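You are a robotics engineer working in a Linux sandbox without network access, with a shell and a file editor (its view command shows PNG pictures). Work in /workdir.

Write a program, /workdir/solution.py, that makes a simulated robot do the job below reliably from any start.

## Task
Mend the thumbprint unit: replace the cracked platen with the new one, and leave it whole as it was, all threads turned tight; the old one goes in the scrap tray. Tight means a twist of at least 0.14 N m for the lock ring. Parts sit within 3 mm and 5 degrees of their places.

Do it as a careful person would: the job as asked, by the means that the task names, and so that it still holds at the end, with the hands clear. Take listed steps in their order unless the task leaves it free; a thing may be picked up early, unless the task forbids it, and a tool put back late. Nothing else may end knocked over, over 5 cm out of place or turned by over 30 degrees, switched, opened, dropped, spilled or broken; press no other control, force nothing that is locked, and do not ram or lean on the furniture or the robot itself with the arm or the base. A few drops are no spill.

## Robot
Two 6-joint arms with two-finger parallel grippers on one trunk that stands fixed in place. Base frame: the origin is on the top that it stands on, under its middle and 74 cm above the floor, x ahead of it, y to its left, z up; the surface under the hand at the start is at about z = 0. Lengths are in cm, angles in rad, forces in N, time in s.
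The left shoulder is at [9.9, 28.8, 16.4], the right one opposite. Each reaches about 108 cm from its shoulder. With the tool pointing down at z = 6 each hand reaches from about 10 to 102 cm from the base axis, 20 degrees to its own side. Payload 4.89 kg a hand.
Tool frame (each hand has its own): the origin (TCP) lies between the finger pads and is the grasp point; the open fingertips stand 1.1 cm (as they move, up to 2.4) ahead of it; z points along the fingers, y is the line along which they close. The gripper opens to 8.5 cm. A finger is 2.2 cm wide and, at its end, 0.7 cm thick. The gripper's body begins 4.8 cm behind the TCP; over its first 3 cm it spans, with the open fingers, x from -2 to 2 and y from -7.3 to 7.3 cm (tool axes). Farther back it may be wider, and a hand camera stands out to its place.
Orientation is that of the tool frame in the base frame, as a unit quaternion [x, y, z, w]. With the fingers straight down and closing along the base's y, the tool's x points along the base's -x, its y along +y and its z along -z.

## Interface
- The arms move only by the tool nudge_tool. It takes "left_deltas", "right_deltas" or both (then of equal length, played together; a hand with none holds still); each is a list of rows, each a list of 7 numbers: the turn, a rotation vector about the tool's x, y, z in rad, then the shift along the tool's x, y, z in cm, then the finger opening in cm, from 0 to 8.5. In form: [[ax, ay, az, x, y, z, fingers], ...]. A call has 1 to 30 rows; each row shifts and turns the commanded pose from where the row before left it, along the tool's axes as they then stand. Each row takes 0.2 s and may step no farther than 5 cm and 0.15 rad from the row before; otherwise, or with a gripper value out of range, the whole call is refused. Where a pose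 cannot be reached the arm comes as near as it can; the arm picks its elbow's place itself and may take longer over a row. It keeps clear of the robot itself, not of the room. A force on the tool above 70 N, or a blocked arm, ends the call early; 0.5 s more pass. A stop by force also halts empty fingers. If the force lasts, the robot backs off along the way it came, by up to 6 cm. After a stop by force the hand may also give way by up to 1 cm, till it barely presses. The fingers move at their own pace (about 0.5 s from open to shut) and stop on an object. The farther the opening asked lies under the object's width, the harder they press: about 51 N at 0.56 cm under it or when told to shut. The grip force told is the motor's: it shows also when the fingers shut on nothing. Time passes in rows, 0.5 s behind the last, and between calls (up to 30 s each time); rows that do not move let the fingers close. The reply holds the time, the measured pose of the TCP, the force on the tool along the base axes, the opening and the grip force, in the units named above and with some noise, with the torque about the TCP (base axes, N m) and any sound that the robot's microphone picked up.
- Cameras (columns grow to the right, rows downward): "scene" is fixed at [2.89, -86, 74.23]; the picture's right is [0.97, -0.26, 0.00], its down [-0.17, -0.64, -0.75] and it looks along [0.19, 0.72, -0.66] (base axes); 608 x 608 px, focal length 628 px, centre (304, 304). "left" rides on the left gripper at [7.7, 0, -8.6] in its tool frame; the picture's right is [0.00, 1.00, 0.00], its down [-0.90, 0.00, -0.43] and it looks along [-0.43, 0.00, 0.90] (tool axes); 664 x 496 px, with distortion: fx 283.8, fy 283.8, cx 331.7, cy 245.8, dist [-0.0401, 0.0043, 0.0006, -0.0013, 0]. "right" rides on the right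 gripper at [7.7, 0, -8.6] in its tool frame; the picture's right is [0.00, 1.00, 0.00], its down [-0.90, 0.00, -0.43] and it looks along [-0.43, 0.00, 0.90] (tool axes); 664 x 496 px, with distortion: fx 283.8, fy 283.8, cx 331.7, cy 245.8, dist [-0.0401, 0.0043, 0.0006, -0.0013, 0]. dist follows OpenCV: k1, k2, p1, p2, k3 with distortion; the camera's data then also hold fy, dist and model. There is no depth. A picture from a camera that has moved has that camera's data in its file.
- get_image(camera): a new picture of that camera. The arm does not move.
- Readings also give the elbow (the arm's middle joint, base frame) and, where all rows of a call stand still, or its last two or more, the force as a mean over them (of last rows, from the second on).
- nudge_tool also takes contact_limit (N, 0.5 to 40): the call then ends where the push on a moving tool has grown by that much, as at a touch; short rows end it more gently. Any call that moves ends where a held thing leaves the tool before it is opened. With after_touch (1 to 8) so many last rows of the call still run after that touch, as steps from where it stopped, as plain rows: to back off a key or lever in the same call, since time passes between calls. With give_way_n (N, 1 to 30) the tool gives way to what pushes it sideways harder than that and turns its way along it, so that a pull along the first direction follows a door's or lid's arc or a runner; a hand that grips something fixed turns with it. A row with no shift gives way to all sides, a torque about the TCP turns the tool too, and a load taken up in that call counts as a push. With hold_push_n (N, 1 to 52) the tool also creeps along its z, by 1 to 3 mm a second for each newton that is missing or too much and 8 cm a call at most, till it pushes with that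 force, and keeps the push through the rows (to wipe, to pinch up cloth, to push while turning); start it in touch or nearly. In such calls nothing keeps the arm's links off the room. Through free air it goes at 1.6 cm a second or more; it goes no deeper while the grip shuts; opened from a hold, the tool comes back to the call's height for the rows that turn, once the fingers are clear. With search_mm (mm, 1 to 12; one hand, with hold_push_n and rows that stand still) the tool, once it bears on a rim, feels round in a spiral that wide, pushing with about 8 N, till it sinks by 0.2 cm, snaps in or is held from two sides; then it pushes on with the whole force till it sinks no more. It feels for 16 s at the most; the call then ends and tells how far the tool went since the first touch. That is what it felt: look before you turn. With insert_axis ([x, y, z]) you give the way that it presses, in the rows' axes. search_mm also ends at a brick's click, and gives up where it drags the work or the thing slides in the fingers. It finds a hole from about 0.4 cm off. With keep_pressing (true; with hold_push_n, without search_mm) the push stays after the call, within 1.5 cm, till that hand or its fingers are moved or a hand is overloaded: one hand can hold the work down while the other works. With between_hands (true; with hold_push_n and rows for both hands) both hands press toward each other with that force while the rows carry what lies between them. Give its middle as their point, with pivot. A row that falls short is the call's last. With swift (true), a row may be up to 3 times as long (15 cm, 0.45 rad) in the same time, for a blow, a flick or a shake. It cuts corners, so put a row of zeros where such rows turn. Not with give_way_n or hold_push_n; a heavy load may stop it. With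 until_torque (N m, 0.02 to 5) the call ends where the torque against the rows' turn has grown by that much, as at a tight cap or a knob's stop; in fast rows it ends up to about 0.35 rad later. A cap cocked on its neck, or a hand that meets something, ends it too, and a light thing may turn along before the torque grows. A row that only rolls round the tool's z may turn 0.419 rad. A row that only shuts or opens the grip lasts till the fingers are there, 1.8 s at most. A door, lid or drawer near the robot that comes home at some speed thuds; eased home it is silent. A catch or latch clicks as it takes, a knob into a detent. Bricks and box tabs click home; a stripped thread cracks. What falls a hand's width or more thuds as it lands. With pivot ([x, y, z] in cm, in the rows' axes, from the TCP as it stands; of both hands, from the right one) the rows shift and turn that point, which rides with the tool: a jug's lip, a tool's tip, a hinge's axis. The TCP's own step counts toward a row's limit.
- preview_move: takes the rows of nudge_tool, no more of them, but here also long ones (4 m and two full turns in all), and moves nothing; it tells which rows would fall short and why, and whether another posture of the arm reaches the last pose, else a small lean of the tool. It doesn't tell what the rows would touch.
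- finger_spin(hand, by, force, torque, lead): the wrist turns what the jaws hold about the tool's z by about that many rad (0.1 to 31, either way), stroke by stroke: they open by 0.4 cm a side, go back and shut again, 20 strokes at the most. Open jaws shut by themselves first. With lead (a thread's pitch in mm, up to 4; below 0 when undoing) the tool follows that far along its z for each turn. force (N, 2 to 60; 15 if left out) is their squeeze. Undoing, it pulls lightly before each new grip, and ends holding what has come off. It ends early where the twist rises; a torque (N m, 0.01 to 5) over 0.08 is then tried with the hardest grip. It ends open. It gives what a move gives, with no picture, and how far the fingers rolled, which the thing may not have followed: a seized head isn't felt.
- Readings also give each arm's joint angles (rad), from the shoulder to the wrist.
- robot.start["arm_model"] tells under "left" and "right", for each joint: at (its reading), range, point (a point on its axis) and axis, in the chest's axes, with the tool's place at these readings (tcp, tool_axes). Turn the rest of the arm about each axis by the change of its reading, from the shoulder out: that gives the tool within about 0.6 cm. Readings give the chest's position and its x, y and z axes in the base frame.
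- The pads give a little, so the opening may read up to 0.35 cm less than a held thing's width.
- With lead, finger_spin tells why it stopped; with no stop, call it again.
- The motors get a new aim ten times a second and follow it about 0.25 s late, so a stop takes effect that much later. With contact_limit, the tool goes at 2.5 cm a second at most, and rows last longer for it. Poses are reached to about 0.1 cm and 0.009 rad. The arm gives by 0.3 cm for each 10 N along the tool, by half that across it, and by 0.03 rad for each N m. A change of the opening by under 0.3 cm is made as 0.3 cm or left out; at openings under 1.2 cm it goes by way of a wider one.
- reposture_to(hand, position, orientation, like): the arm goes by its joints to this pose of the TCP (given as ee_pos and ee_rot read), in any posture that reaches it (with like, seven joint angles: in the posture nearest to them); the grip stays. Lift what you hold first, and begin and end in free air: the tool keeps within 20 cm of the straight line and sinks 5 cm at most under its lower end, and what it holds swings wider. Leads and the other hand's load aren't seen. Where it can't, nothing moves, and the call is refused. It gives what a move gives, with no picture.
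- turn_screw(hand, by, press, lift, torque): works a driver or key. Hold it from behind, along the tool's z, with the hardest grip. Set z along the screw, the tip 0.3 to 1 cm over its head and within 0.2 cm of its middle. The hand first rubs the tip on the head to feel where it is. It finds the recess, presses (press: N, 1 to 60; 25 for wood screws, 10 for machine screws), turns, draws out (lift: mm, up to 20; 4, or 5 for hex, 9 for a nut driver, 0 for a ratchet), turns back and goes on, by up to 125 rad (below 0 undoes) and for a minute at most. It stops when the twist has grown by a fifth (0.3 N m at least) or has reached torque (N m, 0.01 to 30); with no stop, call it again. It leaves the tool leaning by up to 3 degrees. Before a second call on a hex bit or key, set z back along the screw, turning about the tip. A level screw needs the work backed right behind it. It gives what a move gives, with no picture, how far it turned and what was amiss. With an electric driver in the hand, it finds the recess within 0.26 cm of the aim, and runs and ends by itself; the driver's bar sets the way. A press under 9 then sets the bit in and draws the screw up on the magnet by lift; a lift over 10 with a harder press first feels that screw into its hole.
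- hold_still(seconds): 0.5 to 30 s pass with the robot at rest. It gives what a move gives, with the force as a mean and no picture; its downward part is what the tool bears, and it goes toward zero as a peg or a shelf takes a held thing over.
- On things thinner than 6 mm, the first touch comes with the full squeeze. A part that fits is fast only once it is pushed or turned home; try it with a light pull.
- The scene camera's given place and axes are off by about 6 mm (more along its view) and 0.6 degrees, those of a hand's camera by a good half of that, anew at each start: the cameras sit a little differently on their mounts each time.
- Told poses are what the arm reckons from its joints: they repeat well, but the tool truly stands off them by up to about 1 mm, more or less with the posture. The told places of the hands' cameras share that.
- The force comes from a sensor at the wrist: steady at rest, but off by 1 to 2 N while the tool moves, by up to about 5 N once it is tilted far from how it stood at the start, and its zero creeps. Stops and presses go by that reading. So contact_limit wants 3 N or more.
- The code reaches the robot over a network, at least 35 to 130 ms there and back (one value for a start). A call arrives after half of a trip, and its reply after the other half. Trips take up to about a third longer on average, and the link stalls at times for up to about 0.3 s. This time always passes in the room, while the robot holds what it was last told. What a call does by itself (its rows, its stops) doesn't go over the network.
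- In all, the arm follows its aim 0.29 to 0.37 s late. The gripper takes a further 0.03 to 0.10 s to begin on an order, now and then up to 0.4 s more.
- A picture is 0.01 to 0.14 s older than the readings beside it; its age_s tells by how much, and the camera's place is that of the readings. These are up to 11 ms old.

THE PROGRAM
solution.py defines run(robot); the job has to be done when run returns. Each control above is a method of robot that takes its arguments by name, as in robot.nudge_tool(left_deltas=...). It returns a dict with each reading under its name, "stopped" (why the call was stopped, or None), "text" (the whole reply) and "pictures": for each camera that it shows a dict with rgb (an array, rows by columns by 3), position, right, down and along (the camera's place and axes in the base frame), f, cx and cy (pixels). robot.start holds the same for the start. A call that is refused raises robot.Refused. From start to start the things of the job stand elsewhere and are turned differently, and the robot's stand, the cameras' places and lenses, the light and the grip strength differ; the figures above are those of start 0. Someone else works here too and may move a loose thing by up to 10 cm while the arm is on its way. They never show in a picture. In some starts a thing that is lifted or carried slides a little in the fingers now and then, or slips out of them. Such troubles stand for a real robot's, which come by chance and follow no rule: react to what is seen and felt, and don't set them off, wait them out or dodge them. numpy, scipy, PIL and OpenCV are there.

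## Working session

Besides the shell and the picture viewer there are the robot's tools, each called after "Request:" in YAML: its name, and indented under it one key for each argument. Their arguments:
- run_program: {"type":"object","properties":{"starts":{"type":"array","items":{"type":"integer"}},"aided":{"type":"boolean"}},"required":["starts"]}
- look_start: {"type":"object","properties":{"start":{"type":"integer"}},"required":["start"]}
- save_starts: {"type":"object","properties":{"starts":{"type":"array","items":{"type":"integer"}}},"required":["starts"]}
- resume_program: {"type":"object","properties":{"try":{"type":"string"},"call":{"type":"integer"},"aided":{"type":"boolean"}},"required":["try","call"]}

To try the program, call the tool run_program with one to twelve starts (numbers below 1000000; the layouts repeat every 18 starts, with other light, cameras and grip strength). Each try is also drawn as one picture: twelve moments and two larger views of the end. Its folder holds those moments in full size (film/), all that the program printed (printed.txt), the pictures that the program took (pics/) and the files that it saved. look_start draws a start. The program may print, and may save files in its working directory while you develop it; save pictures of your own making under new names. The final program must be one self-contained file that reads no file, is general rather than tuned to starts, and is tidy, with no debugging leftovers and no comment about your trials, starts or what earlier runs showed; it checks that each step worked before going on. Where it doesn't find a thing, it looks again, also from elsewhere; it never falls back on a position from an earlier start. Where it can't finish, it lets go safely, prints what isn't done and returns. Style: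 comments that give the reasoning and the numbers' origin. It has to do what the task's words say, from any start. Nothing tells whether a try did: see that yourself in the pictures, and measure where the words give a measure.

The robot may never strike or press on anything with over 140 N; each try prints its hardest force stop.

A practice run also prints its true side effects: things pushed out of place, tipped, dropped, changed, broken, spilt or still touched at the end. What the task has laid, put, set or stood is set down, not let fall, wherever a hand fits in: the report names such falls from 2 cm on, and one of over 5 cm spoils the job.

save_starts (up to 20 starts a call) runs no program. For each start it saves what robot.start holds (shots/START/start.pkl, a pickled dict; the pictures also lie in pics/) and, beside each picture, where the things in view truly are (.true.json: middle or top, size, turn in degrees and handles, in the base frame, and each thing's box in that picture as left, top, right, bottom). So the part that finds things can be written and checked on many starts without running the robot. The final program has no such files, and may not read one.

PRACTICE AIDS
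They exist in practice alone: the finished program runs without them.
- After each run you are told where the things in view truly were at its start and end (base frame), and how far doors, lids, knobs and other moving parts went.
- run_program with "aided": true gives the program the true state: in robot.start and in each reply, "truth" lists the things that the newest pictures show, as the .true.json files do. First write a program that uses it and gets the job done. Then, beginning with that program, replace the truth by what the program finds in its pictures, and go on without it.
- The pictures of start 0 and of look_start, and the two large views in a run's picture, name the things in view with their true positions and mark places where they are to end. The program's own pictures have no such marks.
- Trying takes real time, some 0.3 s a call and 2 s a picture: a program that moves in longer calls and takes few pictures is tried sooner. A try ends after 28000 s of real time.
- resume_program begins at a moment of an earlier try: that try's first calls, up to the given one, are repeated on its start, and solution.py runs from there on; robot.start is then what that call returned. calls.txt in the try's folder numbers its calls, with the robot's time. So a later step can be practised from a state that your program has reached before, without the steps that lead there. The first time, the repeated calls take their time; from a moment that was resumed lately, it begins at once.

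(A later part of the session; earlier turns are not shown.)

```bash
cd /workdir && ls dev dev/src dev/old runs | head -120 && cat dev/src/a_head.py && cat dev/src/b_geo.py
```

```text
dev:
build.sh
debug.py
e1.py
e2.py
e3.py
e4.py
e5.py
e6.py
e7.py
geo.py
lg.sh
lib.py
lib2.py
mont.py
mounts.pkl
old
pm.py
src
t1.py
t2.py
t3.py
t4.py
t5.py
t6.py
t7.py
vis0.py
vt.py
x1.py

dev/old:
src_016

dev/src:
a_head.py
b_geo.py
c_hand.py
d_job.py

runs:
002_start1
003_start0
004_start0
005_start1
006_start1
007_start1
008_start1
009_start1
010_start0
010_start1
010_start10
010_start11
010_start2
010_start3
010_start4
010_start5
010_start6
010_start7
010_start8
010_start9
011_start0
011_start3
012_start0
013_start0
014_start0
014_start3
014_start4
014_start5
015_start4
016_start0
016_start1
016_start10
016_start11
016_start12
016_start2
016_start3
016_start5
016_start6
016_start7
016_start8
016_start9
"""Replace the cracked platen of the thumbprint unit.

The unit is a stack: a square finger guide pushed on over a brass lock ring, which is screwed on over
a rubber seal, which clings to the glass of the platen, which lies loose in the neck. One hand takes
the stack apart and builds it again round the new platen. The other pulls the cracked platen out of
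the seal and lays it in the tray.

The fits leave about half a millimetre, far less than the hand cameras' mounts are known to. So the
working hand first finds its camera's true mount from views all round the unit. From then on each
thing is placed by fitting its outline to the edges in a picture, right before it is touched.

Units are cm, rad, N and N m. A pose is a 4 x 4 matrix in the base frame.
"""
from collections import namedtuple
from itertools import combinations, islice

import cv2
import numpy as np
from scipy.spatial.transform import Rotation


# ---------------------------------------------------------------------------------------------------
# Poses

X, Y, Z = np.eye(3)


def pose_of(place=(0, 0, 0), turn=(0, 0, 0)):
    """The pose at a place, turned by a rotation vector."""
    pose = np.eye(4)
    pose[:3, :3] = Rotation.from_rotvec(np.array(turn, float)).as_matrix()
    pose[:3, 3] = place
    return pose


def moved(pose, points):
    return np.asarray(points, float) @ pose[:3, :3].T + pose[:3, 3]


def shifted(pose, by):
    return pose_of(by) @ pose


def yaw_of(pose):
    return np.arctan2(pose[1, 0], pose[0, 0])


def lean_of(pose):
    """The angle between a pose's z and the vertical."""
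    return np.arccos(np.clip(pose[2, 2], -1, 1))


def wrapped(angle, period=2 * np.pi):
    return (angle + period / 2) % period - period / 2


def grid(half, step, first=X, second=Y):
    """The shifts of a square raster in the plane of two directions."""
    run = np.arange(-round(half / step), round(half / step) + 1) * step
    return (run[:, None, None] * first + run[None, :, None] * second).reshape(-1, 3)


# ---------------------------------------------------------------------------------------------------
# The things. Each is a list of convex shapes, stacked about the middle of its foot. The
# sizes were measured in close pictures, and between the fingers.

# cue: the step in red, green and blue on entering the outline (None: any step).
# solid: whether the shape hides those behind it; a rim drawn on a face does not.
Shape = namedtuple('Shape', 'points cue solid')

DARK, BLUE, GREEN = (-0.4, -0.65, -0.65), (-0.7, -0.15, 0.7), (-0.8, 0.55, 0.25)
BRASS, ORANGE, RED = (0.5, 0.3, -0.8), (0.7, -0.25, -0.65), (0.5, -0.6, -0.6)


def drum(diameter, *heights):
    around = np.linspace(0, 2 * np.pi, 72, endpoint=False)
    return np.array([[diameter / 2 * np.cos(a), diameter / 2 * np.sin(a), z] for z in heights for a in around])


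def block(length, width, low, high, rounding=0.0):
    corners = np.array([[a * (length / 2 - rounding), b * (width / 2 - rounding), z]
                        for a in (-1, 1) for b in (-1, 1) for z in (low + rounding, high - rounding)])
    if not rounding:
        return corners
    ball = np.concatenate([drum(2 * np.cos(a), np.sin(a))[::6] for a in np.linspace(-np.pi / 2, np.pi / 2, 7)])
    return (corners[:, None] + rounding * ball).reshape(-1, 3)


def raised(shapes, by):
    return [shape._replace(points=shape.points + by * Z) for shape in shapes]


def rim(diameter, z):
    return Shape(drum(diameter, z), None, False)


def platen_shapes(cue, bare=1.8):
    """A glass with a rounded edge on a metal foot, which mirrors its surroundings and so has no colour."""
    return [Shape(np.r_[drum(2.17, bare, 3.08), drum(1.98, 3.18)], cue, True), Shape(drum(2.78, 0, 1.8), None, True)]


class Thing:
    """colour: a test on a pixel's log(green / red), log(blue / green) and log brightness against the table.
    period: the turn after which it looks the same (0: round).  seat: its foot's height in the unit.
    grip: the height over its foot of the spot that the fingers aim at; their tips go 0.6 cm past it.
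    """

    def __init__(self, name, shapes, colour, period=0.0, grip=0.0, seat=0.0):
        self.name, self.shapes, self.colour, self.period, self.grip, self.seat = name, shapes, colour, period, grip, seat
        self.points = np.concatenate([shape.points for shape in shapes])
        self.width, _, self.height = np.ptp(self.points, axis=0)
        self.middle = self.height / 2 * Z
        self.radius = np.linalg.norm(self.points[:, :2], axis=1).max()
        self.opening = self.width + 1.7
        self.tops = np.concatenate([grid(0.5, 0.125) * np.ptp(shape.points, axis=0) + shape.points[:, 2].max() * Z
                                    for shape in shapes if shape.solid])


UNIT = Thing('unit', [Shape(block(8.04, 8.04, 1.33, 5.04, 0.46), BLUE, True), Shape(block(13, 12, 0, 1.47, 0.3), DARK, True)],
             lambda green, blue, light: (green + blue > 0.33) & (blue > 0.14), np.pi)
TRAY = Thing('scrap tray', [Shape(block(13, 10, 0, 2.8, 0.3), RED, True)],
             lambda green, blue, light: (green < -0.5) & (blue > -0.45), np.pi)
GUIDE = Thing('finger guide', [rim(2.73, 3.85), Shape(block(5.5, 5.5, 0, 3.85), DARK, True), rim(4.7, 0)],
              lambda green, blue, light: (light < -0.3) & (abs(green + 0.1) < 0.22) & (abs(blue) < 0.3),
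              np.pi / 2, grip=1.6, seat=5.0)
RING = Thing('lock ring', [rim(2.35, 2.85), Shape(drum(4.38, 0, 2.85), BRASS, True), rim(3.55, 0)],
             lambda green, blue, light: (green > -0.6) & (blue < -0.45), grip=1.35, seat=5.6)
# The fingertips stop just above the seal's foot, so that it can be set on the table.
SEAL = Thing('seal', [rim(2.29, 0.8), Shape(drum(3.4, 0, 0.8), ORANGE, True)],
             lambda green, blue, light: (green < -0.5) & (blue < -0.4), grip=0.72, seat=7.3)
# A platen is held by its metal foot, with the fingertips just above the 0.8 cm that sink into the neck.
NEW = Thing('new platen', platen_shapes(GREEN), lambda green, blue, light: (green > 0.33) & (blue < -0.13), grip=1.6, seat=5.5)
OLD = Thing('cracked platen', platen_shapes(BRASS),
            lambda green, blue, light: (abs(green + 0.1) < 0.17) & (abs(blue + 0.45) < 0.25), grip=1.6, seat=5.5)
# The seal clings to the glass, so it brings the cracked platen along.
PAIR = Thing('seal with the cracked platen', [*platen_shapes(None, 2.6), *raised(SEAL.shapes[1:], 1.8)],
             SEAL.colour, grip=2.3, seat=5.5)
WHOLE = Thing('unit', raised(GUIDE.shapes[1:2], GUIDE.seat) + UNIT.shapes, UNIT.colour, np.pi)


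# ---------------------------------------------------------------------------------------------------
# Pictures

# The hand camera's nominal pose in the tool frame, as the robot's readings give it.
CAMERA = pose_of((7.68, 0, -8.56), -np.radians(25.47) * Y) @ pose_of(turn=np.pi / 2 * Z)


def tip_ahead(opening):
    """How far the fingertips stand ahead of the TCP; they swing forward as they close."""
    return np.interp(opening, [0, 3.0, 4.4, 5.5, 8.5], [2.41, 2.39, 2.23, 2.04, 1.12])


class View:
    """A hand camera's picture, with the tool's pose and the camera's correction (mount) that go with it."""

    def __init__(self, picture, tcp, opening, mount):
        self.rgb = cv2.GaussianBlur(picture['rgb'].astype(np.float32), (0, 0), 0.7)
        self.focal = np.array([picture['f'], picture['fy']])
        self.centre = np.array([picture['cx'], picture['cy']])
        self.lens = np.array(picture['dist'], float)
        self.opening = opening
        red, green, blue = np.log(cv2.GaussianBlur(self.rgb, (0, 0), 1.0) + 6).transpose(2, 0, 1)
        self.tints = green - red, blue - green, green - np.median(green[:250])  # the upper half is mostly table
        # The picture's axes have more digits than the tool's quaternion, but its place wanders by
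        # over a millimetre against the TCP's, and it is by the TCP that the arm is steered.
        axes = Rotation.from_matrix(np.array([picture['right'], picture['down'], picture['along']]).T)
        self.tool = pose_of(tcp, axes.as_rotvec()) @ pose_of(turn=Rotation.from_matrix(CAMERA[:3, :3].T).as_rotvec())
        self.set_mount(mount)

    def set_mount(self, mount):
        self.camera = self.tool @ CAMERA @ pose_of(mount[:3], mount[3:])

    def project(self, points):
        seen = (points - self.camera[:3, 3]) @ self.camera[:3, :3]
        x, y = (seen[..., k] / np.maximum(seen[..., 2], 0.5) for k in (0, 1))
        r = np.minimum(x * x + y * y, 4.0)  # beyond the picture's corners the lens formula folds back
        k1, k2, p1, p2, k3 = self.lens
        bent = np.stack([x * k + 2 * p1 * x * y + p2 * (r + 2 * x * x),
                         y * k + 2 * p2 * x * y + p1 * (r + 2 * y * y)], -1)
        return bent * self.focal + self.centre

    def at_height(self, pixels, z):
        """Where the rays through these pixels come down to the height z."""
        flat = (np.reshape(pixels, (-1, 1, 2)) - self.centre) / self.focal
        flat = cv2.undistortPoints(flat, np.eye(3), self.lens)[:, 0]
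        rays = np.c_[flat, np.ones(len(flat))] @ self.camera[:3, :3].T
        return self.camera[:3, 3] + rays * ((z - self.camera[2, 3]) / np.minimum(rays[:, 2:], -0.05))

    def cover(self, mask, points, margin=3):
        hull = cv2.convexHull(np.round(self.project(points)).astype(np.int32))
        cv2.fillConvexPoly(mask, hull, 1)
        if margin:
            cv2.polylines(mask, [hull], True, 1, 2 * margin)
        return mask

    def hidden(self, *clouds):
        """A mask of the picture's border, the gripper, and what these point clouds span."""
        mask = np.ones(self.rgb.shape[:2], np.uint8)
        mask[4:-4, 4:-4] = 0
        half, tip = self.opening / 2, tip_ahead(self.opening)
        pad = [[x, y, z] for x in (-1.15, 1.15) for y in (half, half + 0.8) for z in (tip, tip - 4)]
        link = [[x, half + y, tip - 1.6] for x in (-1.2, 1.2) for y in (0.7, 1.4)]
        link += [[x, y, z] for x in (-2, 2) for y, z in ((half + 0.2, tip - 4.2), (half + 3.5, tip - 4.2), (7.5, -5.5))]
        for side in ([1, 1, 1], [1, -1, 1]):
            self.cover(mask, moved(self.tool, np.multiply(pad, side)))
            self.cover(mask, moved(self.tool, np.multiply(link, side)))
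        self.cover(mask, moved(self.tool, block(4, 15, -7, -5.2)))
        for cloud in clouds:
            self.cover(mask, cloud, 5)
        return mask

    def bare_table(self):
        """Where the picture shows the teal table top, or a glare so wide and even that only it can be."""
        green, blue, light = self.tints
        teal = (green > 0.025) & (green < 0.33) & (blue > -0.2) & (blue < 0.1) & (light > -0.7)
        glare = cv2.erode(self.rgb[..., 1], np.ones((15, 15))) > 215
        return cv2.morphologyEx((teal | glare).astype(np.uint8), cv2.MORPH_OPEN, np.ones((9, 9))) > 0


def lookup(image, pixels):
    """The image's nearest values; pixels outside take those of its border."""
    pixels = np.clip(np.round(pixels).astype(int), 0, [image.shape[1] - 1, image.shape[0] - 1])
    return image[pixels[..., 1], pixels[..., 0]]


# ---------------------------------------------------------------------------------------------------
# Fitting outlines to edges

def nearest_first(view, shapes, pose):
    eye = (view.camera[:3, 3] - pose[:3, 3]) @ pose[:3, 2]
    return sorted(shapes, key=lambda shape: (round(max(shape.points[:, 2].min() - eye, eye - shape.points[:, 2].max(), 0), 3),
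                                             shape.solid))


def outline(view, shapes, pose, mask):
    """Points every 3 px along the visible outlines: their places on the thing, outward normals and cues."""
    mask = mask.copy()
    found = []
    for shape in nearest_first(view, shapes, pose):
        cloud = moved(pose, shape.points)
        pixels = view.project(cloud)
        first = cv2.convexHull(pixels.astype(np.float32), returnPoints=False)[:, 0]
        second = np.roll(first, -1)
        sides = pixels[second] - pixels[first]
        lengths = np.linalg.norm(sides, axis=1) + 1e-9
        ends = np.cumsum(lengths)
        along = np.arange(1.5, min(ends[-1], 3000), 3.0)
        k = np.searchsorted(ends, along)
        rest = ((ends[k] - along) / lengths[k])[:, None]
        points = shape.points[first[k]] * rest + shape.points[second[k]] * (1 - rest)
        normals = np.c_[sides[k, 1], -sides[k, 0]] / lengths[k, None]
        cues = np.tile(shape.cue or (0, 0, 0), (len(k), 1))
        found.append(np.c_[points, normals, cues][lookup(mask, view.project(moved(pose, points))) == 0])
        if shape.solid:
            view.cover(mask, cloud)
    return np.split(np.concatenate(found), [3, 5], axis=1)


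def contrast(steps, cues):
    """How strong colour steps (..., point, rgb) are in the sense of each point's cue."""
    return np.where(cues.any(axis=1), (steps * cues).sum(-1), 0.7 * np.linalg.norm(steps, axis=-1))


def nearest_edges(view, pixels, normals, cues, reach):
    """For each outline point the best edge within reach (px) across it, and a weight for its strength."""
    run = np.arange(-reach - 1.5, reach + 1.6, 0.5)
    across = pixels + run[:, None, None] * normals
    profile = np.mean([cv2.remap(view.rgb, (across + side * normals[:, ::-1] * [-1, 1]).astype(np.float32), None,
                                 cv2.INTER_LINEAR) for side in (-1.2, 0, 1.2)], axis=0)
    strength = contrast(profile[:-2] - profile[2:], cues)
    before, here, after = strength[:-2], strength[1:-1], strength[2:]
    peaks = np.where((here >= before) & (here > after), here, 0)
    best = np.argmax(peaks * np.exp(-0.5 * (run[2:-2, None] / reach) ** 2), axis=0), np.arange(len(pixels))
    bend = np.minimum(before[best] - 2 * here[best] + after[best], -1e-6)
    offset = run[2:-2][best[0]] + 0.25 * np.clip((before[best] - after[best]) / bend, -1, 1)
    # Grain makes steps of up to 2 grey levels a pixel; from 6 on an edge is beyond doubt.
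    return pixels + offset[:, None] * normals, np.clip((peaks[best] - 2) / 4, 0, 1)


def coarse(views, masks, shapes, poses, shifts):
    """Each of these poses at the shift where its outline lies on the most edge; the best come first."""
    scores = np.zeros((len(poses), len(shifts)))
    for view, mask in zip(views, masks):
        slopes = np.stack(np.gradient(cv2.GaussianBlur(view.rgb, (0, 0), 1.2), axis=(1, 0)), axis=2)
        slopes[mask > 0] = 0
        for pose, score in zip(poses, scores):
            found = outline(view, shapes, pose, mask)
            points, normals, cues = (part[::len(part) * len(views) // 250 + 1] for part in found)
            if len(points) >= 10:
                steps = np.einsum('spac,pa->spc', lookup(slopes, view.project(moved(pose, points) + shifts[:, None])), -normals)
                score += np.sqrt(np.clip(contrast(steps, cues) - 1, 0, 12)).mean(axis=1)
    return [shifted(poses[k], shifts[scores[k].argmax()]) for k in np.argsort(-scores.max(axis=1))]


def fit(views, masks, shapes, pose, spread=(1, 1, 0, 0, 0, 0.1), about=None, mount=None, reaches=(5, 3, 2, 1.5)):
    """Move a pose till its outline lies on the edges in all these views.

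    spread says how far it may plausibly shift along and turn about the axes of the frame about (0: not
    at all); left out, they let it slide on the table. With a mount, that is corrected too, in place.
    Returns the pose and the share of the outline that has an edge within a pixel.
    """
    about = pose_of(pose[:3, 3]) if about is None else about
    within = np.linalg.inv(about) @ pose
    # The mounts are told to be off by a good 3 mm and 0.3 degrees.
    spread = np.r_[spread, [0.4] * 3 + [0.006] * 3 if mount is not None else []]
    free = np.flatnonzero(spread)
    change = np.zeros(len(spread))

    def posed(change):
        if mount is not None:
            for view in views:
                view.set_mount(mount + change[6:])
        return about @ pose_of(change[:3], change[3:6]) @ within

    def misses(change):
        now = posed(change)
        return np.concatenate([((view.project(moved(now, points)) - edges) * normals).sum(axis=1)
                               for view, points, normals, edges, _ in pairs])

    for reach in reaches:
        now, pairs = posed(change), []
        for view, mask in zip(views, masks):
            points, normals, cues = outline(view, shapes, now, mask)
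            if len(points) >= 10:
                pairs.append((view, points, normals,
                              *nearest_edges(view, view.project(moved(now, points)), normals, cues, reach)))
        if not pairs:
            return pose, 0.0
        sure = np.concatenate([pair[-1] for pair in pairs])
        for _ in range(4):  # Gauss-Newton steps in units of the spread, with stray edges weighted down
            miss = misses(change)
            slope = np.stack([(misses(change + 1e-3 * spread * np.eye(len(spread))[k]) - miss) * 1e3 for k in free], 1)
            weight = sure / (1 + (miss / max(0.4, reach / 3)) ** 2)
            change[free] -= spread[free] * np.linalg.solve(slope.T @ (slope * weight[:, None]) + np.eye(len(free)),
                                                           slope.T @ (miss * weight) + change[free] / spread[free])
    share = np.mean((np.abs(misses(change)) < 1.0) & (sure > 0.25))
    pose = posed(change)
    if mount is not None:
        mount += change[6:]
    return pose, share


# ---------------------------------------------------------------------------------------------------
# Finding things

def patches(view, thing, mask):
    """The middles and the sizes (px) of the picture's patches of a thing's colour."""
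    found = cv2.morphologyEx((thing.colour(*view.tints) & (mask == 0)).astype(np.uint8), cv2.MORPH_OPEN, np.ones((2, 2)))
    _, _, stats, centres = cv2.connectedComponentsWithStats(cv2.morphologyEx(found, cv2.MORPH_CLOSE, np.ones((9, 9))))
    return zip(centres[1:], np.sqrt(stats[1:, cv2.CC_STAT_AREA]))


def likeness(view, thing, pose, mask):
    """How well the thing's colour fills its coloured shapes and keeps out of their surroundings (0 to 1)."""
    covered, expected = np.zeros_like(mask), np.zeros(mask.shape, bool)
    for shape in nearest_first(view, thing.shapes, pose):
        before = covered.copy()
        if shape.solid:
            view.cover(covered, moved(pose, shape.points), 0)
        if shape.cue and (shape.cue != DARK or thing is GUIDE):
            expected |= covered > before
    near = view.cover(covered, moved(pose, thing.points), 10) > mask
    found = thing.colour(*view.tints)
    return (found & expected)[near].sum() / max((found | expected)[near].sum(), 30)


def merit(views, masks, thing, pose, share):
    """A fit's worth, from 0 to 2: edges alone are fooled by a neighbour's, and colour alone is too blurred."""
    return share + np.mean([likeness(view, thing, pose, mask) for view, mask in zip(views, masks)])


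def sightings(view, thing, mask):
    """The poses at which this picture shows the thing standing on the table, each with its share of edge."""
    found = []
    for centre, size in patches(view, thing, mask):
        middle = view.at_height(centre, 0.6 * thing.height)[0]
        distance = np.linalg.norm(middle - view.camera[:3, 3])
        pixel = distance / view.focal[0]
        if distance > 75 or not 0.22 * thing.width < size * pixel < 1.8 * thing.width:
            continue
        poses = [pose_of(middle * [1, 1, 0], yaw * Z) for yaw in np.arange(0, thing.period or 0.1, np.pi / 24)]
        shifts = grid(0.5 + 0.2 * thing.width, max(2.5 * pixel, 0.03 * thing.width))
        pose, share = fit([view], [mask], thing.shapes, coarse([view], [mask], thing.shapes, poses, shifts)[0])
        # The leaflet has pictures of all the parts; the real ones have table round them.
        inner, outer = (view.cover(mask.copy(), moved(pose, thing.points), margin) for margin in (8, 24))
        around = outer > inner
        if share > 0.45 and likeness(view, thing, pose, mask) > 0.25 and view.bare_table()[around].sum() > 0.2 * around.sum():
            found.append((share, pose))
    return sorted(found, key=lambda sighting: -sighting[0])


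def agreed(found):
    """The best of the sightings that another view bears out, in a list that is empty if there is none.

    A picture of a thing on the leaflet seems to stand elsewhere from each viewpoint.
    """
    support = [sum(share for share, other in found if np.linalg.norm((other - pose)[:3, 3]) < 2) + 0.1 * own for own, pose in found]
    return [found[np.argmax(support)][1]] if found and max(support) > 1.25 else []


def alike(thing, pose, to):
    """Of the poses in which a thing looks like this, the one that is turned most like another."""
    return max((pose @ pose_of(turn=spin * Z) for spin in np.arange(0, 6.28, thing.period or 0.1)),
               key=lambda pose: np.sum(pose[:3, :3] * to[:3, :3]))


def crossings(views, masks, thing):
    """The places, at whatever height, where rays to patches of a thing's colour meet; the surest first."""
    rays = [(view.camera[:3, 3], view.at_height(centre, 0)[0] - view.camera[:3, 3], size / view.focal[0])
            for view, mask in zip(views, masks) for centre, size in patches(view, thing, mask) if size > 4]
    points = []
    for (here, way, size), (there, other, other_size) in combinations(rays, 2):
        if np.linalg.norm(there - here) > 5:
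            far = np.linalg.lstsq(np.c_[way, -other], there - here, rcond=None)[0]
            ends = np.array([here + far[0] * way, there + far[1] * other])
            sizes = far * [size * np.linalg.norm(way), other_size * np.linalg.norm(other)] / thing.width
            if np.linalg.norm(ends[0] - ends[1]) < 1.2 and -1 < ends[0, 2] < 12 and 0.25 < sizes.min() and sizes.max() < 1.5:
                points.append(ends.mean(axis=0))
    points = np.reshape(points, (-1, 3))
    while len(points):
        near = np.linalg.norm(points[:, None] - points, axis=2) < 2.5
        group = near[near.sum(axis=1).argmax()]
        yield np.median(points[group], axis=0)
        points = points[~group]


def tumbled(views, masks, thing, place):
    """The pose of a part that lies anyhow, its coloured shape near a place; returns it with its merit."""
    middle = next(shape.points.mean(axis=0) for shape in thing.shapes if shape.cue)
    # The seal is the same either way up.
    tilts = (0, 0.35, 0.7, 1.15, np.pi / 2) + ((np.pi,) if thing is not SEAL else ())
    poses = [pose_of(place, heading * Z) @ pose_of(turn=tilt * Y) @ pose_of(-middle, spin * Z)
             for tilt in tilts for heading in np.linspace(0, 2 * np.pi, int(1 + 19 * np.sin(tilt)), endpoint=False)
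             for spin in np.arange(0, thing.period or 0.1, 0.27)]
    shifts = (grid(1.0, 0.2)[:, None] + np.linspace(-1, 1, 9)[:, None] * Z).reshape(-1, 3)
    fits = [fit(views, masks, thing.shapes, guess, (0.5, 0.5, 0.5, 0.2, 0.2, 0.2), pose_of(moved(guess, middle)), reaches=(6, 4, 2.5, 1.5))
            for guess in coarse(views, masks, thing.shapes, poses, shifts)[:10]]
    return max(((pose, merit(views, masks, thing, pose, share)) for pose, share in fits), key=lambda one: one[1])


class Table:
    """A map in cells of 1 cm: where bare table has been seen, and where only something else."""

    CELLS = np.stack([*np.meshgrid(np.arange(-15.0, 70), np.arange(-60.0, 61), indexing='ij'), np.zeros((85, 121))], -1)

    def __init__(self):
        self.seen = np.zeros(self.CELLS.shape[:2], bool)
        self.bare = self.seen.copy()

    def add(self, view):
        # One ray that reaches the table proves a cell bare, whatever hides it from other sides.
        pixels = view.project(self.CELLS)
        seen = (lookup(view.hidden(), pixels) == 0) & ((self.CELLS - view.camera[:3, 3]) @ view.camera[:3, 2] > 5)
        self.seen |= seen
        self.bare |= seen & lookup(view.bare_table(), pixels)

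    def strange(self, known):
        """The cells taken by anything 3 cm wide that is none of the known (place, radius) things."""
        taken = self.seen & ~self.bare
        for place, radius in known:
            taken &= np.linalg.norm(self.CELLS - place * [1, 1, 0], axis=-1) > radius
        return cv2.morphologyEx(taken.astype(np.uint8), cv2.MORPH_OPEN, np.ones((3, 3))) > 0
```

```bash
cd /workdir && cat dev/src/c_hand.py && cat dev/debug.py && cat dev/build.sh
```

```text
# ---------------------------------------------------------------------------------------------------
# The hands

class Trouble(Exception):
    """A step has not worked."""


class OutOfReach(Trouble):
    """The working hand cannot get to where it is needed."""


DOWN = pose_of(turn=np.pi * Y)
STILL = np.zeros(6)
AROUND = np.arange(0, 2 * np.pi, np.pi / 8)
WRIST = 2.85          # the wrist rolls 3.05 rad either way from its middle
PITCH = -0.97, 0.62   # pitched farther, the hand's body or its camera would meet the table


def tool_at(place, heading, pitch=0.0):
    """Fingers down and the camera looking along the heading; a pitch tips the fingers that way too."""
    return pose_of(place, heading * Z) @ pose_of(turn=-pitch * Y) @ DOWN


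def heading_of(tool):
    turn = Rotation.from_matrix((tool @ DOWN)[:3, :3]).as_quat()
    return 2 * np.arctan2(turn[2], turn[3])


def turned(pose, angle, about=None):
    """A pose turned about the vertical through its own place, or through another."""
    place = pose[:3, 3] if about is None else about
    return pose_of(place, angle * Z) @ shifted(pose, -place)


def backed(tool, by):
    return tool @ pose_of(-by * Z)


def lifted(tool, height):
    """A pose raised to a height, unless it is higher already."""
    return shifted(tool, max(0, height - tool[2, 3]) * Z)


def rests(tilt):
    """The ways to set down a part that is held at a tilt: its quarter turns from upright, and the hand's pitch.

    Let go within 0.2 rad of a resting pose, it drops into that.
    """
    pitches = [(abs(turns), wrapped(turns * np.pi / 2 - tilt)) for turns in (0, 1, -1, 2)]
    return [(turns, np.clip(pitch, *PITCH)) for turns, pitch in pitches if abs(pitch - np.clip(pitch, *PITCH)) < 0.2]


def grips(thing, pose):
    """The tool's poses for taking a part, each with a cost.

    A part is fitted from a grip along its axis. Any other grip costs a stop on the table, and another
    for each quarter turn that the hand's pitch cannot take out before that stop.
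    """
    level = 0 if thing.period else np.arctan2(pose[2, 1], pose[2, 0])  # the spin at which the fingers close level
    floor = moved(pose, thing.points)[:, 2].min()
    for spin in level + np.arange(0, 6.28, thing.period or np.pi / 8):
        frame = pose @ pose_of(thing.grip * Z, spin * Z)
        tilt = np.arctan2(frame[2, 0], frame[2, 2])
        for pitch in (tilt, 0, -0.25, 0.25, -0.5, *PITCH):
            if abs(frame[2, 1]) < 0.3 and PITCH[0] <= pitch <= PITCH[1]:
                held = wrapped(tilt - pitch)
                stops = 0 if thing is OLD or abs(held) < 0.1 else 1 + rests(held)[0][0]
                tool = backed(frame @ tool_at(0 * Z, 0, -held), 1.8)
                corner = moved(tool, [[-1.1, 0, 2.4], [1.1, 0, 2.4]])[:, 2].min()
                yield 6 * stops + 2 * abs(pitch) + 10 * abs(frame[2, 1]), [shifted(tool, max(0, floor + 0.12 - corner) * Z)]


class Hand:
    def __init__(self, robot, side, readings):
        self.robot, self.side, self.readings = robot, side, readings
        self.base = np.array(robot.start['arm_model'][side]['point'][0]) * [1, 1, 0]
        self.outward = np.sign(self.base[1])
        self.mount = np.zeros(6)
        self.zero = np.zeros(6)
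        self.opening = 8.5
        self.held = None     # the thing in the fingers,
        self.grasp = None    # and its pose in the tool frame
        self.dropped = None  # a thing that has slipped out, and its pose then

    def reads(self, name):
        return np.array(self.readings[f'{self.side}_{name}'], float)

    @property
    def pose(self):
        return pose_of(self.reads('ee_pos'), Rotation.from_quat(self.reads('ee_rot')).as_rotvec())

    @property
    def load(self):
        return self.pose @ self.grasp

    @property
    def tilt(self):
        """The angle between the held part's axis and the fingers."""
        return np.arctan2(self.grasp[0, 2], -self.grasp[2, 2])

    @property
    def wrench(self):
        """Force and torque since the last tare; the third is how hard the hand bears down."""
        return np.r_[self.reads('force'), self.reads('moment')] - self.zero

    def tare(self):
        """Take the readings for no load; the sensor's zero creeps, and shifts with the tool's lean."""
        self.zero = np.r_[self.reads('force'), self.reads('moment')]

    # ----- The arm's shape. Its links' lengths are those of robot.start['arm_model'].

    def middle(self, place):
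        """The heading that leaves the wrist mid-range: the arm's plane passes 13.3 cm beside the tool."""
        away = (place - self.base)[:2]
        return np.arctan2(away[1], away[0]) + self.outward * np.arcsin(13.3 / max(13.3, np.linalg.norm(away)))

    def heading(self, tool):
        """A pose's heading, counted so that the wrist gets there without passing its stop."""
        middle = self.middle(tool[:3, 3])
        return middle + wrapped(heading_of(tool) - middle)

    def balls(self, tool, opening):
        """The arm's end as balls (x, y, z, radius): fingers, knuckles, body, flange, camera and wrist joints."""
        finger = opening / 2 + 0.4, tip_ahead(opening) - 1
        centres = moved(tool, [[0, -finger[0], finger[1]], [0, *finger], [0, -5, -5], [0, 5, -5],
                               [0, 0, -10], [0, 0, -17], [7.7, 0, -10], [0, 0, -24.2]])
        plane = self.middle(centres[-1])
        across = np.array([-np.sin(plane), np.cos(plane), 0])
        link = np.cross(tool[:3, 2], across)
        joint = centres[-1] - 10 * link / max(np.linalg.norm(link), 0.1)
        return np.c_[np.r_[centres, [joint, joint + 12.7 * self.outward * across]], [1.1, 1.1, 2.3, 2.3, 4.5, 4.5, 3.5, 5.5, 5.5, 6]]

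    # ----- Moving

    def path(self, start, end, step=3.0):
        first, last = self.heading(start), self.heading(end)
        tilts = [Rotation.from_matrix((turned(tool, -heading) @ DOWN)[:3, :3]).as_rotvec()
                 for tool, heading in ((start, first), (end, last))]
        way = end[:3, 3] - start[:3, 3]
        count = int(max(np.linalg.norm(way) / step, (abs(last - first) + np.linalg.norm(tilts[1] - tilts[0])) / 0.14)) + 1
        return [pose_of(start[:3, 3] + s * way, (first + s * (last - first)) * Z)
                @ pose_of(turn=tilts[0] + s * (tilts[1] - tilts[0])) @ DOWN for s in np.linspace(0, 1, count + 1)]

    def rows(self, poses):
        steps = [np.linalg.inv(before) @ after for before, after in zip(poses, poses[1:])]
        return [[*Rotation.from_matrix(step[:3, :3]).as_rotvec(), *step[:3, 3]] for step in steps]

    def rows_by(self, way, step):
        return self.rows(self.path(self.pose, shifted(self.pose, way), step))

    def deltas(self, rows):
        return {f'{self.side}_deltas': [[*map(float, row), float(self.opening)] for row in rows]}

    def play(self, rows, **options):
        """Run rows of six numbers; returns why they were stopped, if they were."""
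        for k in range(0, len(rows), 30):
            reply = self.robot.nudge_tool(**self.deltas(rows[k:k + 30]), **options)
            self.readings.update(reply)
            if self.held and not self.holds(self.held):
                self.dropped, self.held = (self.held, self.load), None
                raise Trouble(f'the {self.dropped[0].name} slipped out of the fingers')
            if reply['stopped']:
                return reply['stopped']
        return None

    def holds(self, thing):
        # The fingers are told to shut. A part that has slid may be left held by a narrower place.
        return self.reads('finger_gap') > 0.6 * thing.width

    def fingers(self, opening):
        self.opening = opening
        self.play([STILL])

    def release(self):
        thing, self.held = self.held, None
        self.fingers(thing.opening)

    def go(self, *targets, step=3.0):
        """Move through free air, and make sure of having arrived."""
        for target in targets:
            for _ in range(3):  # a long way, or one begun under load, ends a few millimetres off
                if self.off(target) < 0.2:
                    break
                stopped = self.play(self.rows(self.path(self.pose, target, min(step, 2.0) if self.held else step)) + [STILL])
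                # Fingers that only pressed on a part are said to lose it as they leave.
                if stopped and 'held thing' not in stopped:
                    raise Trouble(f'the {self.side} hand was stopped on its way')
            if self.off(target) > 0.5:
                raise Trouble(f'the {self.side} hand could not get to {np.round(target[:3, 3])}')

    def off(self, target):
        """How far the hand is from a pose, taken at the TCP and at two points 3 cm from it."""
        points = [0 * Z, 3 * Z, 3 * X]
        return np.linalg.norm(moved(self.pose, points) - moved(target, points), axis=1).max()

    def settle(self, target):
        """Take up the joints' play of about a millimetre, by adding what is missing till it is gone."""
        for _ in range(4):
            if self.off(target) < 0.04:
                break
            self.play(self.rows(self.path(self.pose, target, 1.0)) + [STILL])

    def feel(self, way, limit, step=0.2):
        """Shift the hand by a vector; returns whether it met a force of limit first."""
        return bool(self.play(self.rows_by(way, step), contact_limit=limit))

    def press(self, force, goal):
        """Bear straight down toward a place till the push reaches a force."""
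        for _ in range(40):
            if self.wrench[2] >= force or self.pose[2, 3] <= goal[2]:
                break
            # The joints' play shifts as they move and take load, so each step steers back to the line,
            # but leaves the hand the 0.15 cm that it gives sideways for each 10 N.
            step = 0.7 * (goal - self.pose[:3, 3] + 0.015 * self.wrench[:3])
            step[2] = -0.15 if self.wrench[2] < 15 else -0.25
            self.play(self.rows_by(step, 1.0) + [STILL])
        note('pressed', self.pose[:3, 3] - goal, self.wrench[:3])

    def ease(self):
        """Take the push off again; the arm gives 0.3 cm for each 10 N, and a little more for its play."""
        self.play(self.rows_by(0.035 * max(self.wrench[2], 0) * Z, 0.4) + [STILL])

    def roll(self, angle, step, lead=0.0, **options):
        """Turn about the fingers' axis, clockwise from above, going down by lead for each rad."""
        count = int(abs(angle) / step) + 1
        return self.play([np.r_[Z, lead * Z] * angle / count] * count + [STILL], **options)

    def reaches(self, *targets):
        """Whether the arm can go on through these poses; it knows its own body, but not the room."""
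        poses = [self.pose]
        for target in targets:
            way = self.path(poses[-1], target)
            poses += [way[k] for k in np.unique(np.linspace(0, len(way) - 1, 7).astype(int))[1:]]
        return not any('fall short' in key for key in self.robot.preview_move(**self.deltas(self.rows(poses))))

    def look(self):
        picture = self.robot.get_image(camera=self.side)['pictures'][self.side]
        return View(picture, self.reads('ee_pos'), float(self.reads('finger_gap')), self.mount)


# ===== development hooks =====
import pickle, traceback
np.set_printoptions(precision=2, suppress=True, linewidth=250)
_log = open('log.txt', 'w'); _n = [0]; _state = {}
def note(*a):
    f = lambda x: round(float(x), 2) if isinstance(x, (float, np.floating)) else x
    print(f"{_state['r'].get('time', 0):6.1f} c{_state.get('calls', 0)}", *map(f, a), file=_log, flush=True)
def _look(self):
    got = self.robot.get_image(camera=self.side); picture = got['pictures'][self.side]
    pic = dict(picture); pic['truth'] = got.get('truth'); pic['cam'] = self.side; pic['mount'] = self.mount.copy()
    pic['reply'] = {k: v for k, v in self.readings.items() if k not in ('pictures', 'arm_model', 'truth')}
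    pic['held'] = self.held and self.held.name; pic['grasp'] = self.grasp
    pic['rgb'] = cv2.imencode('.png', pic['rgb'])[1]
    pickle.dump(pic, open(f'v{_n[0]:03d}.pkl', 'wb'))
    t = {x['name']: x for x in got.get('truth') or []}
    note(f'  v{_n[0]:03d}', self.side[0], self.pose[:3, 3], round(self.heading(self.pose), 2), ' '.join(
        f"{k.split()[-1][:4] if k != 'cracked platen' else 'old'}{x['centre'][0]},{x['centre'][1]},{x['foot_top_z'][0]}" + (f"/t{x['tilt']}" if x['tilt'] else '') + (f"/y{x['yaw']:.0f}" if k in ('thumbprint unit', 'finger guide') else '')
        for k, x in t.items() if 'centre' in x and k not in ('leaflet',)))
    _n[0] += 1
    return View(picture, self.reads('ee_pos'), float(self.reads('finger_gap')), self.mount)
Hand.look = _look
class _Spy:
    def __init__(s, robot): s._r = robot; s.start = robot.start; s.Refused = robot.Refused
    def __getattr__(s, name):
        def call(**kw):
            _state['calls'] = _state.get('calls', 0) + 1
            got = getattr(s._r, name)(**kw)
            if got.get('stopped') and not (kw.get('contact_limit') and 'changed by' in got['stopped']): note('   STOP', got['stopped'][:200])
            for k in got:
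                if 'sound' in k or 'heard' in k: note('   SOUND', got[k])
                if 'fall short' in k: note('   SHORT', k, str(got[k])[:200])
            return got
        return call
_init = Hand.__init__
def _hinit(self, robot, side, readings): _init(self, robot, side, readings); _state['r'] = readings
Hand.__init__ = _hinit
_run = run
def run(robot):
    try: _run(_Spy(robot))
    except Exception as e:
        note('CRASH', traceback.format_exc()); print('CRASH', repr(e))
    print('time', _state['r']['time'], 'calls', _state['calls'], 'pics', _n[0])
#!/bin/bash
cd /workdir
if [ "$1" = final ]; then python3 dev/strip.py > solution.py; else cat dev/src/*.py dev/debug.py $1 > solution.py; fi
python3 -c "import ast;ast.parse(open('solution.py').read())" && wc -l solution.py
```

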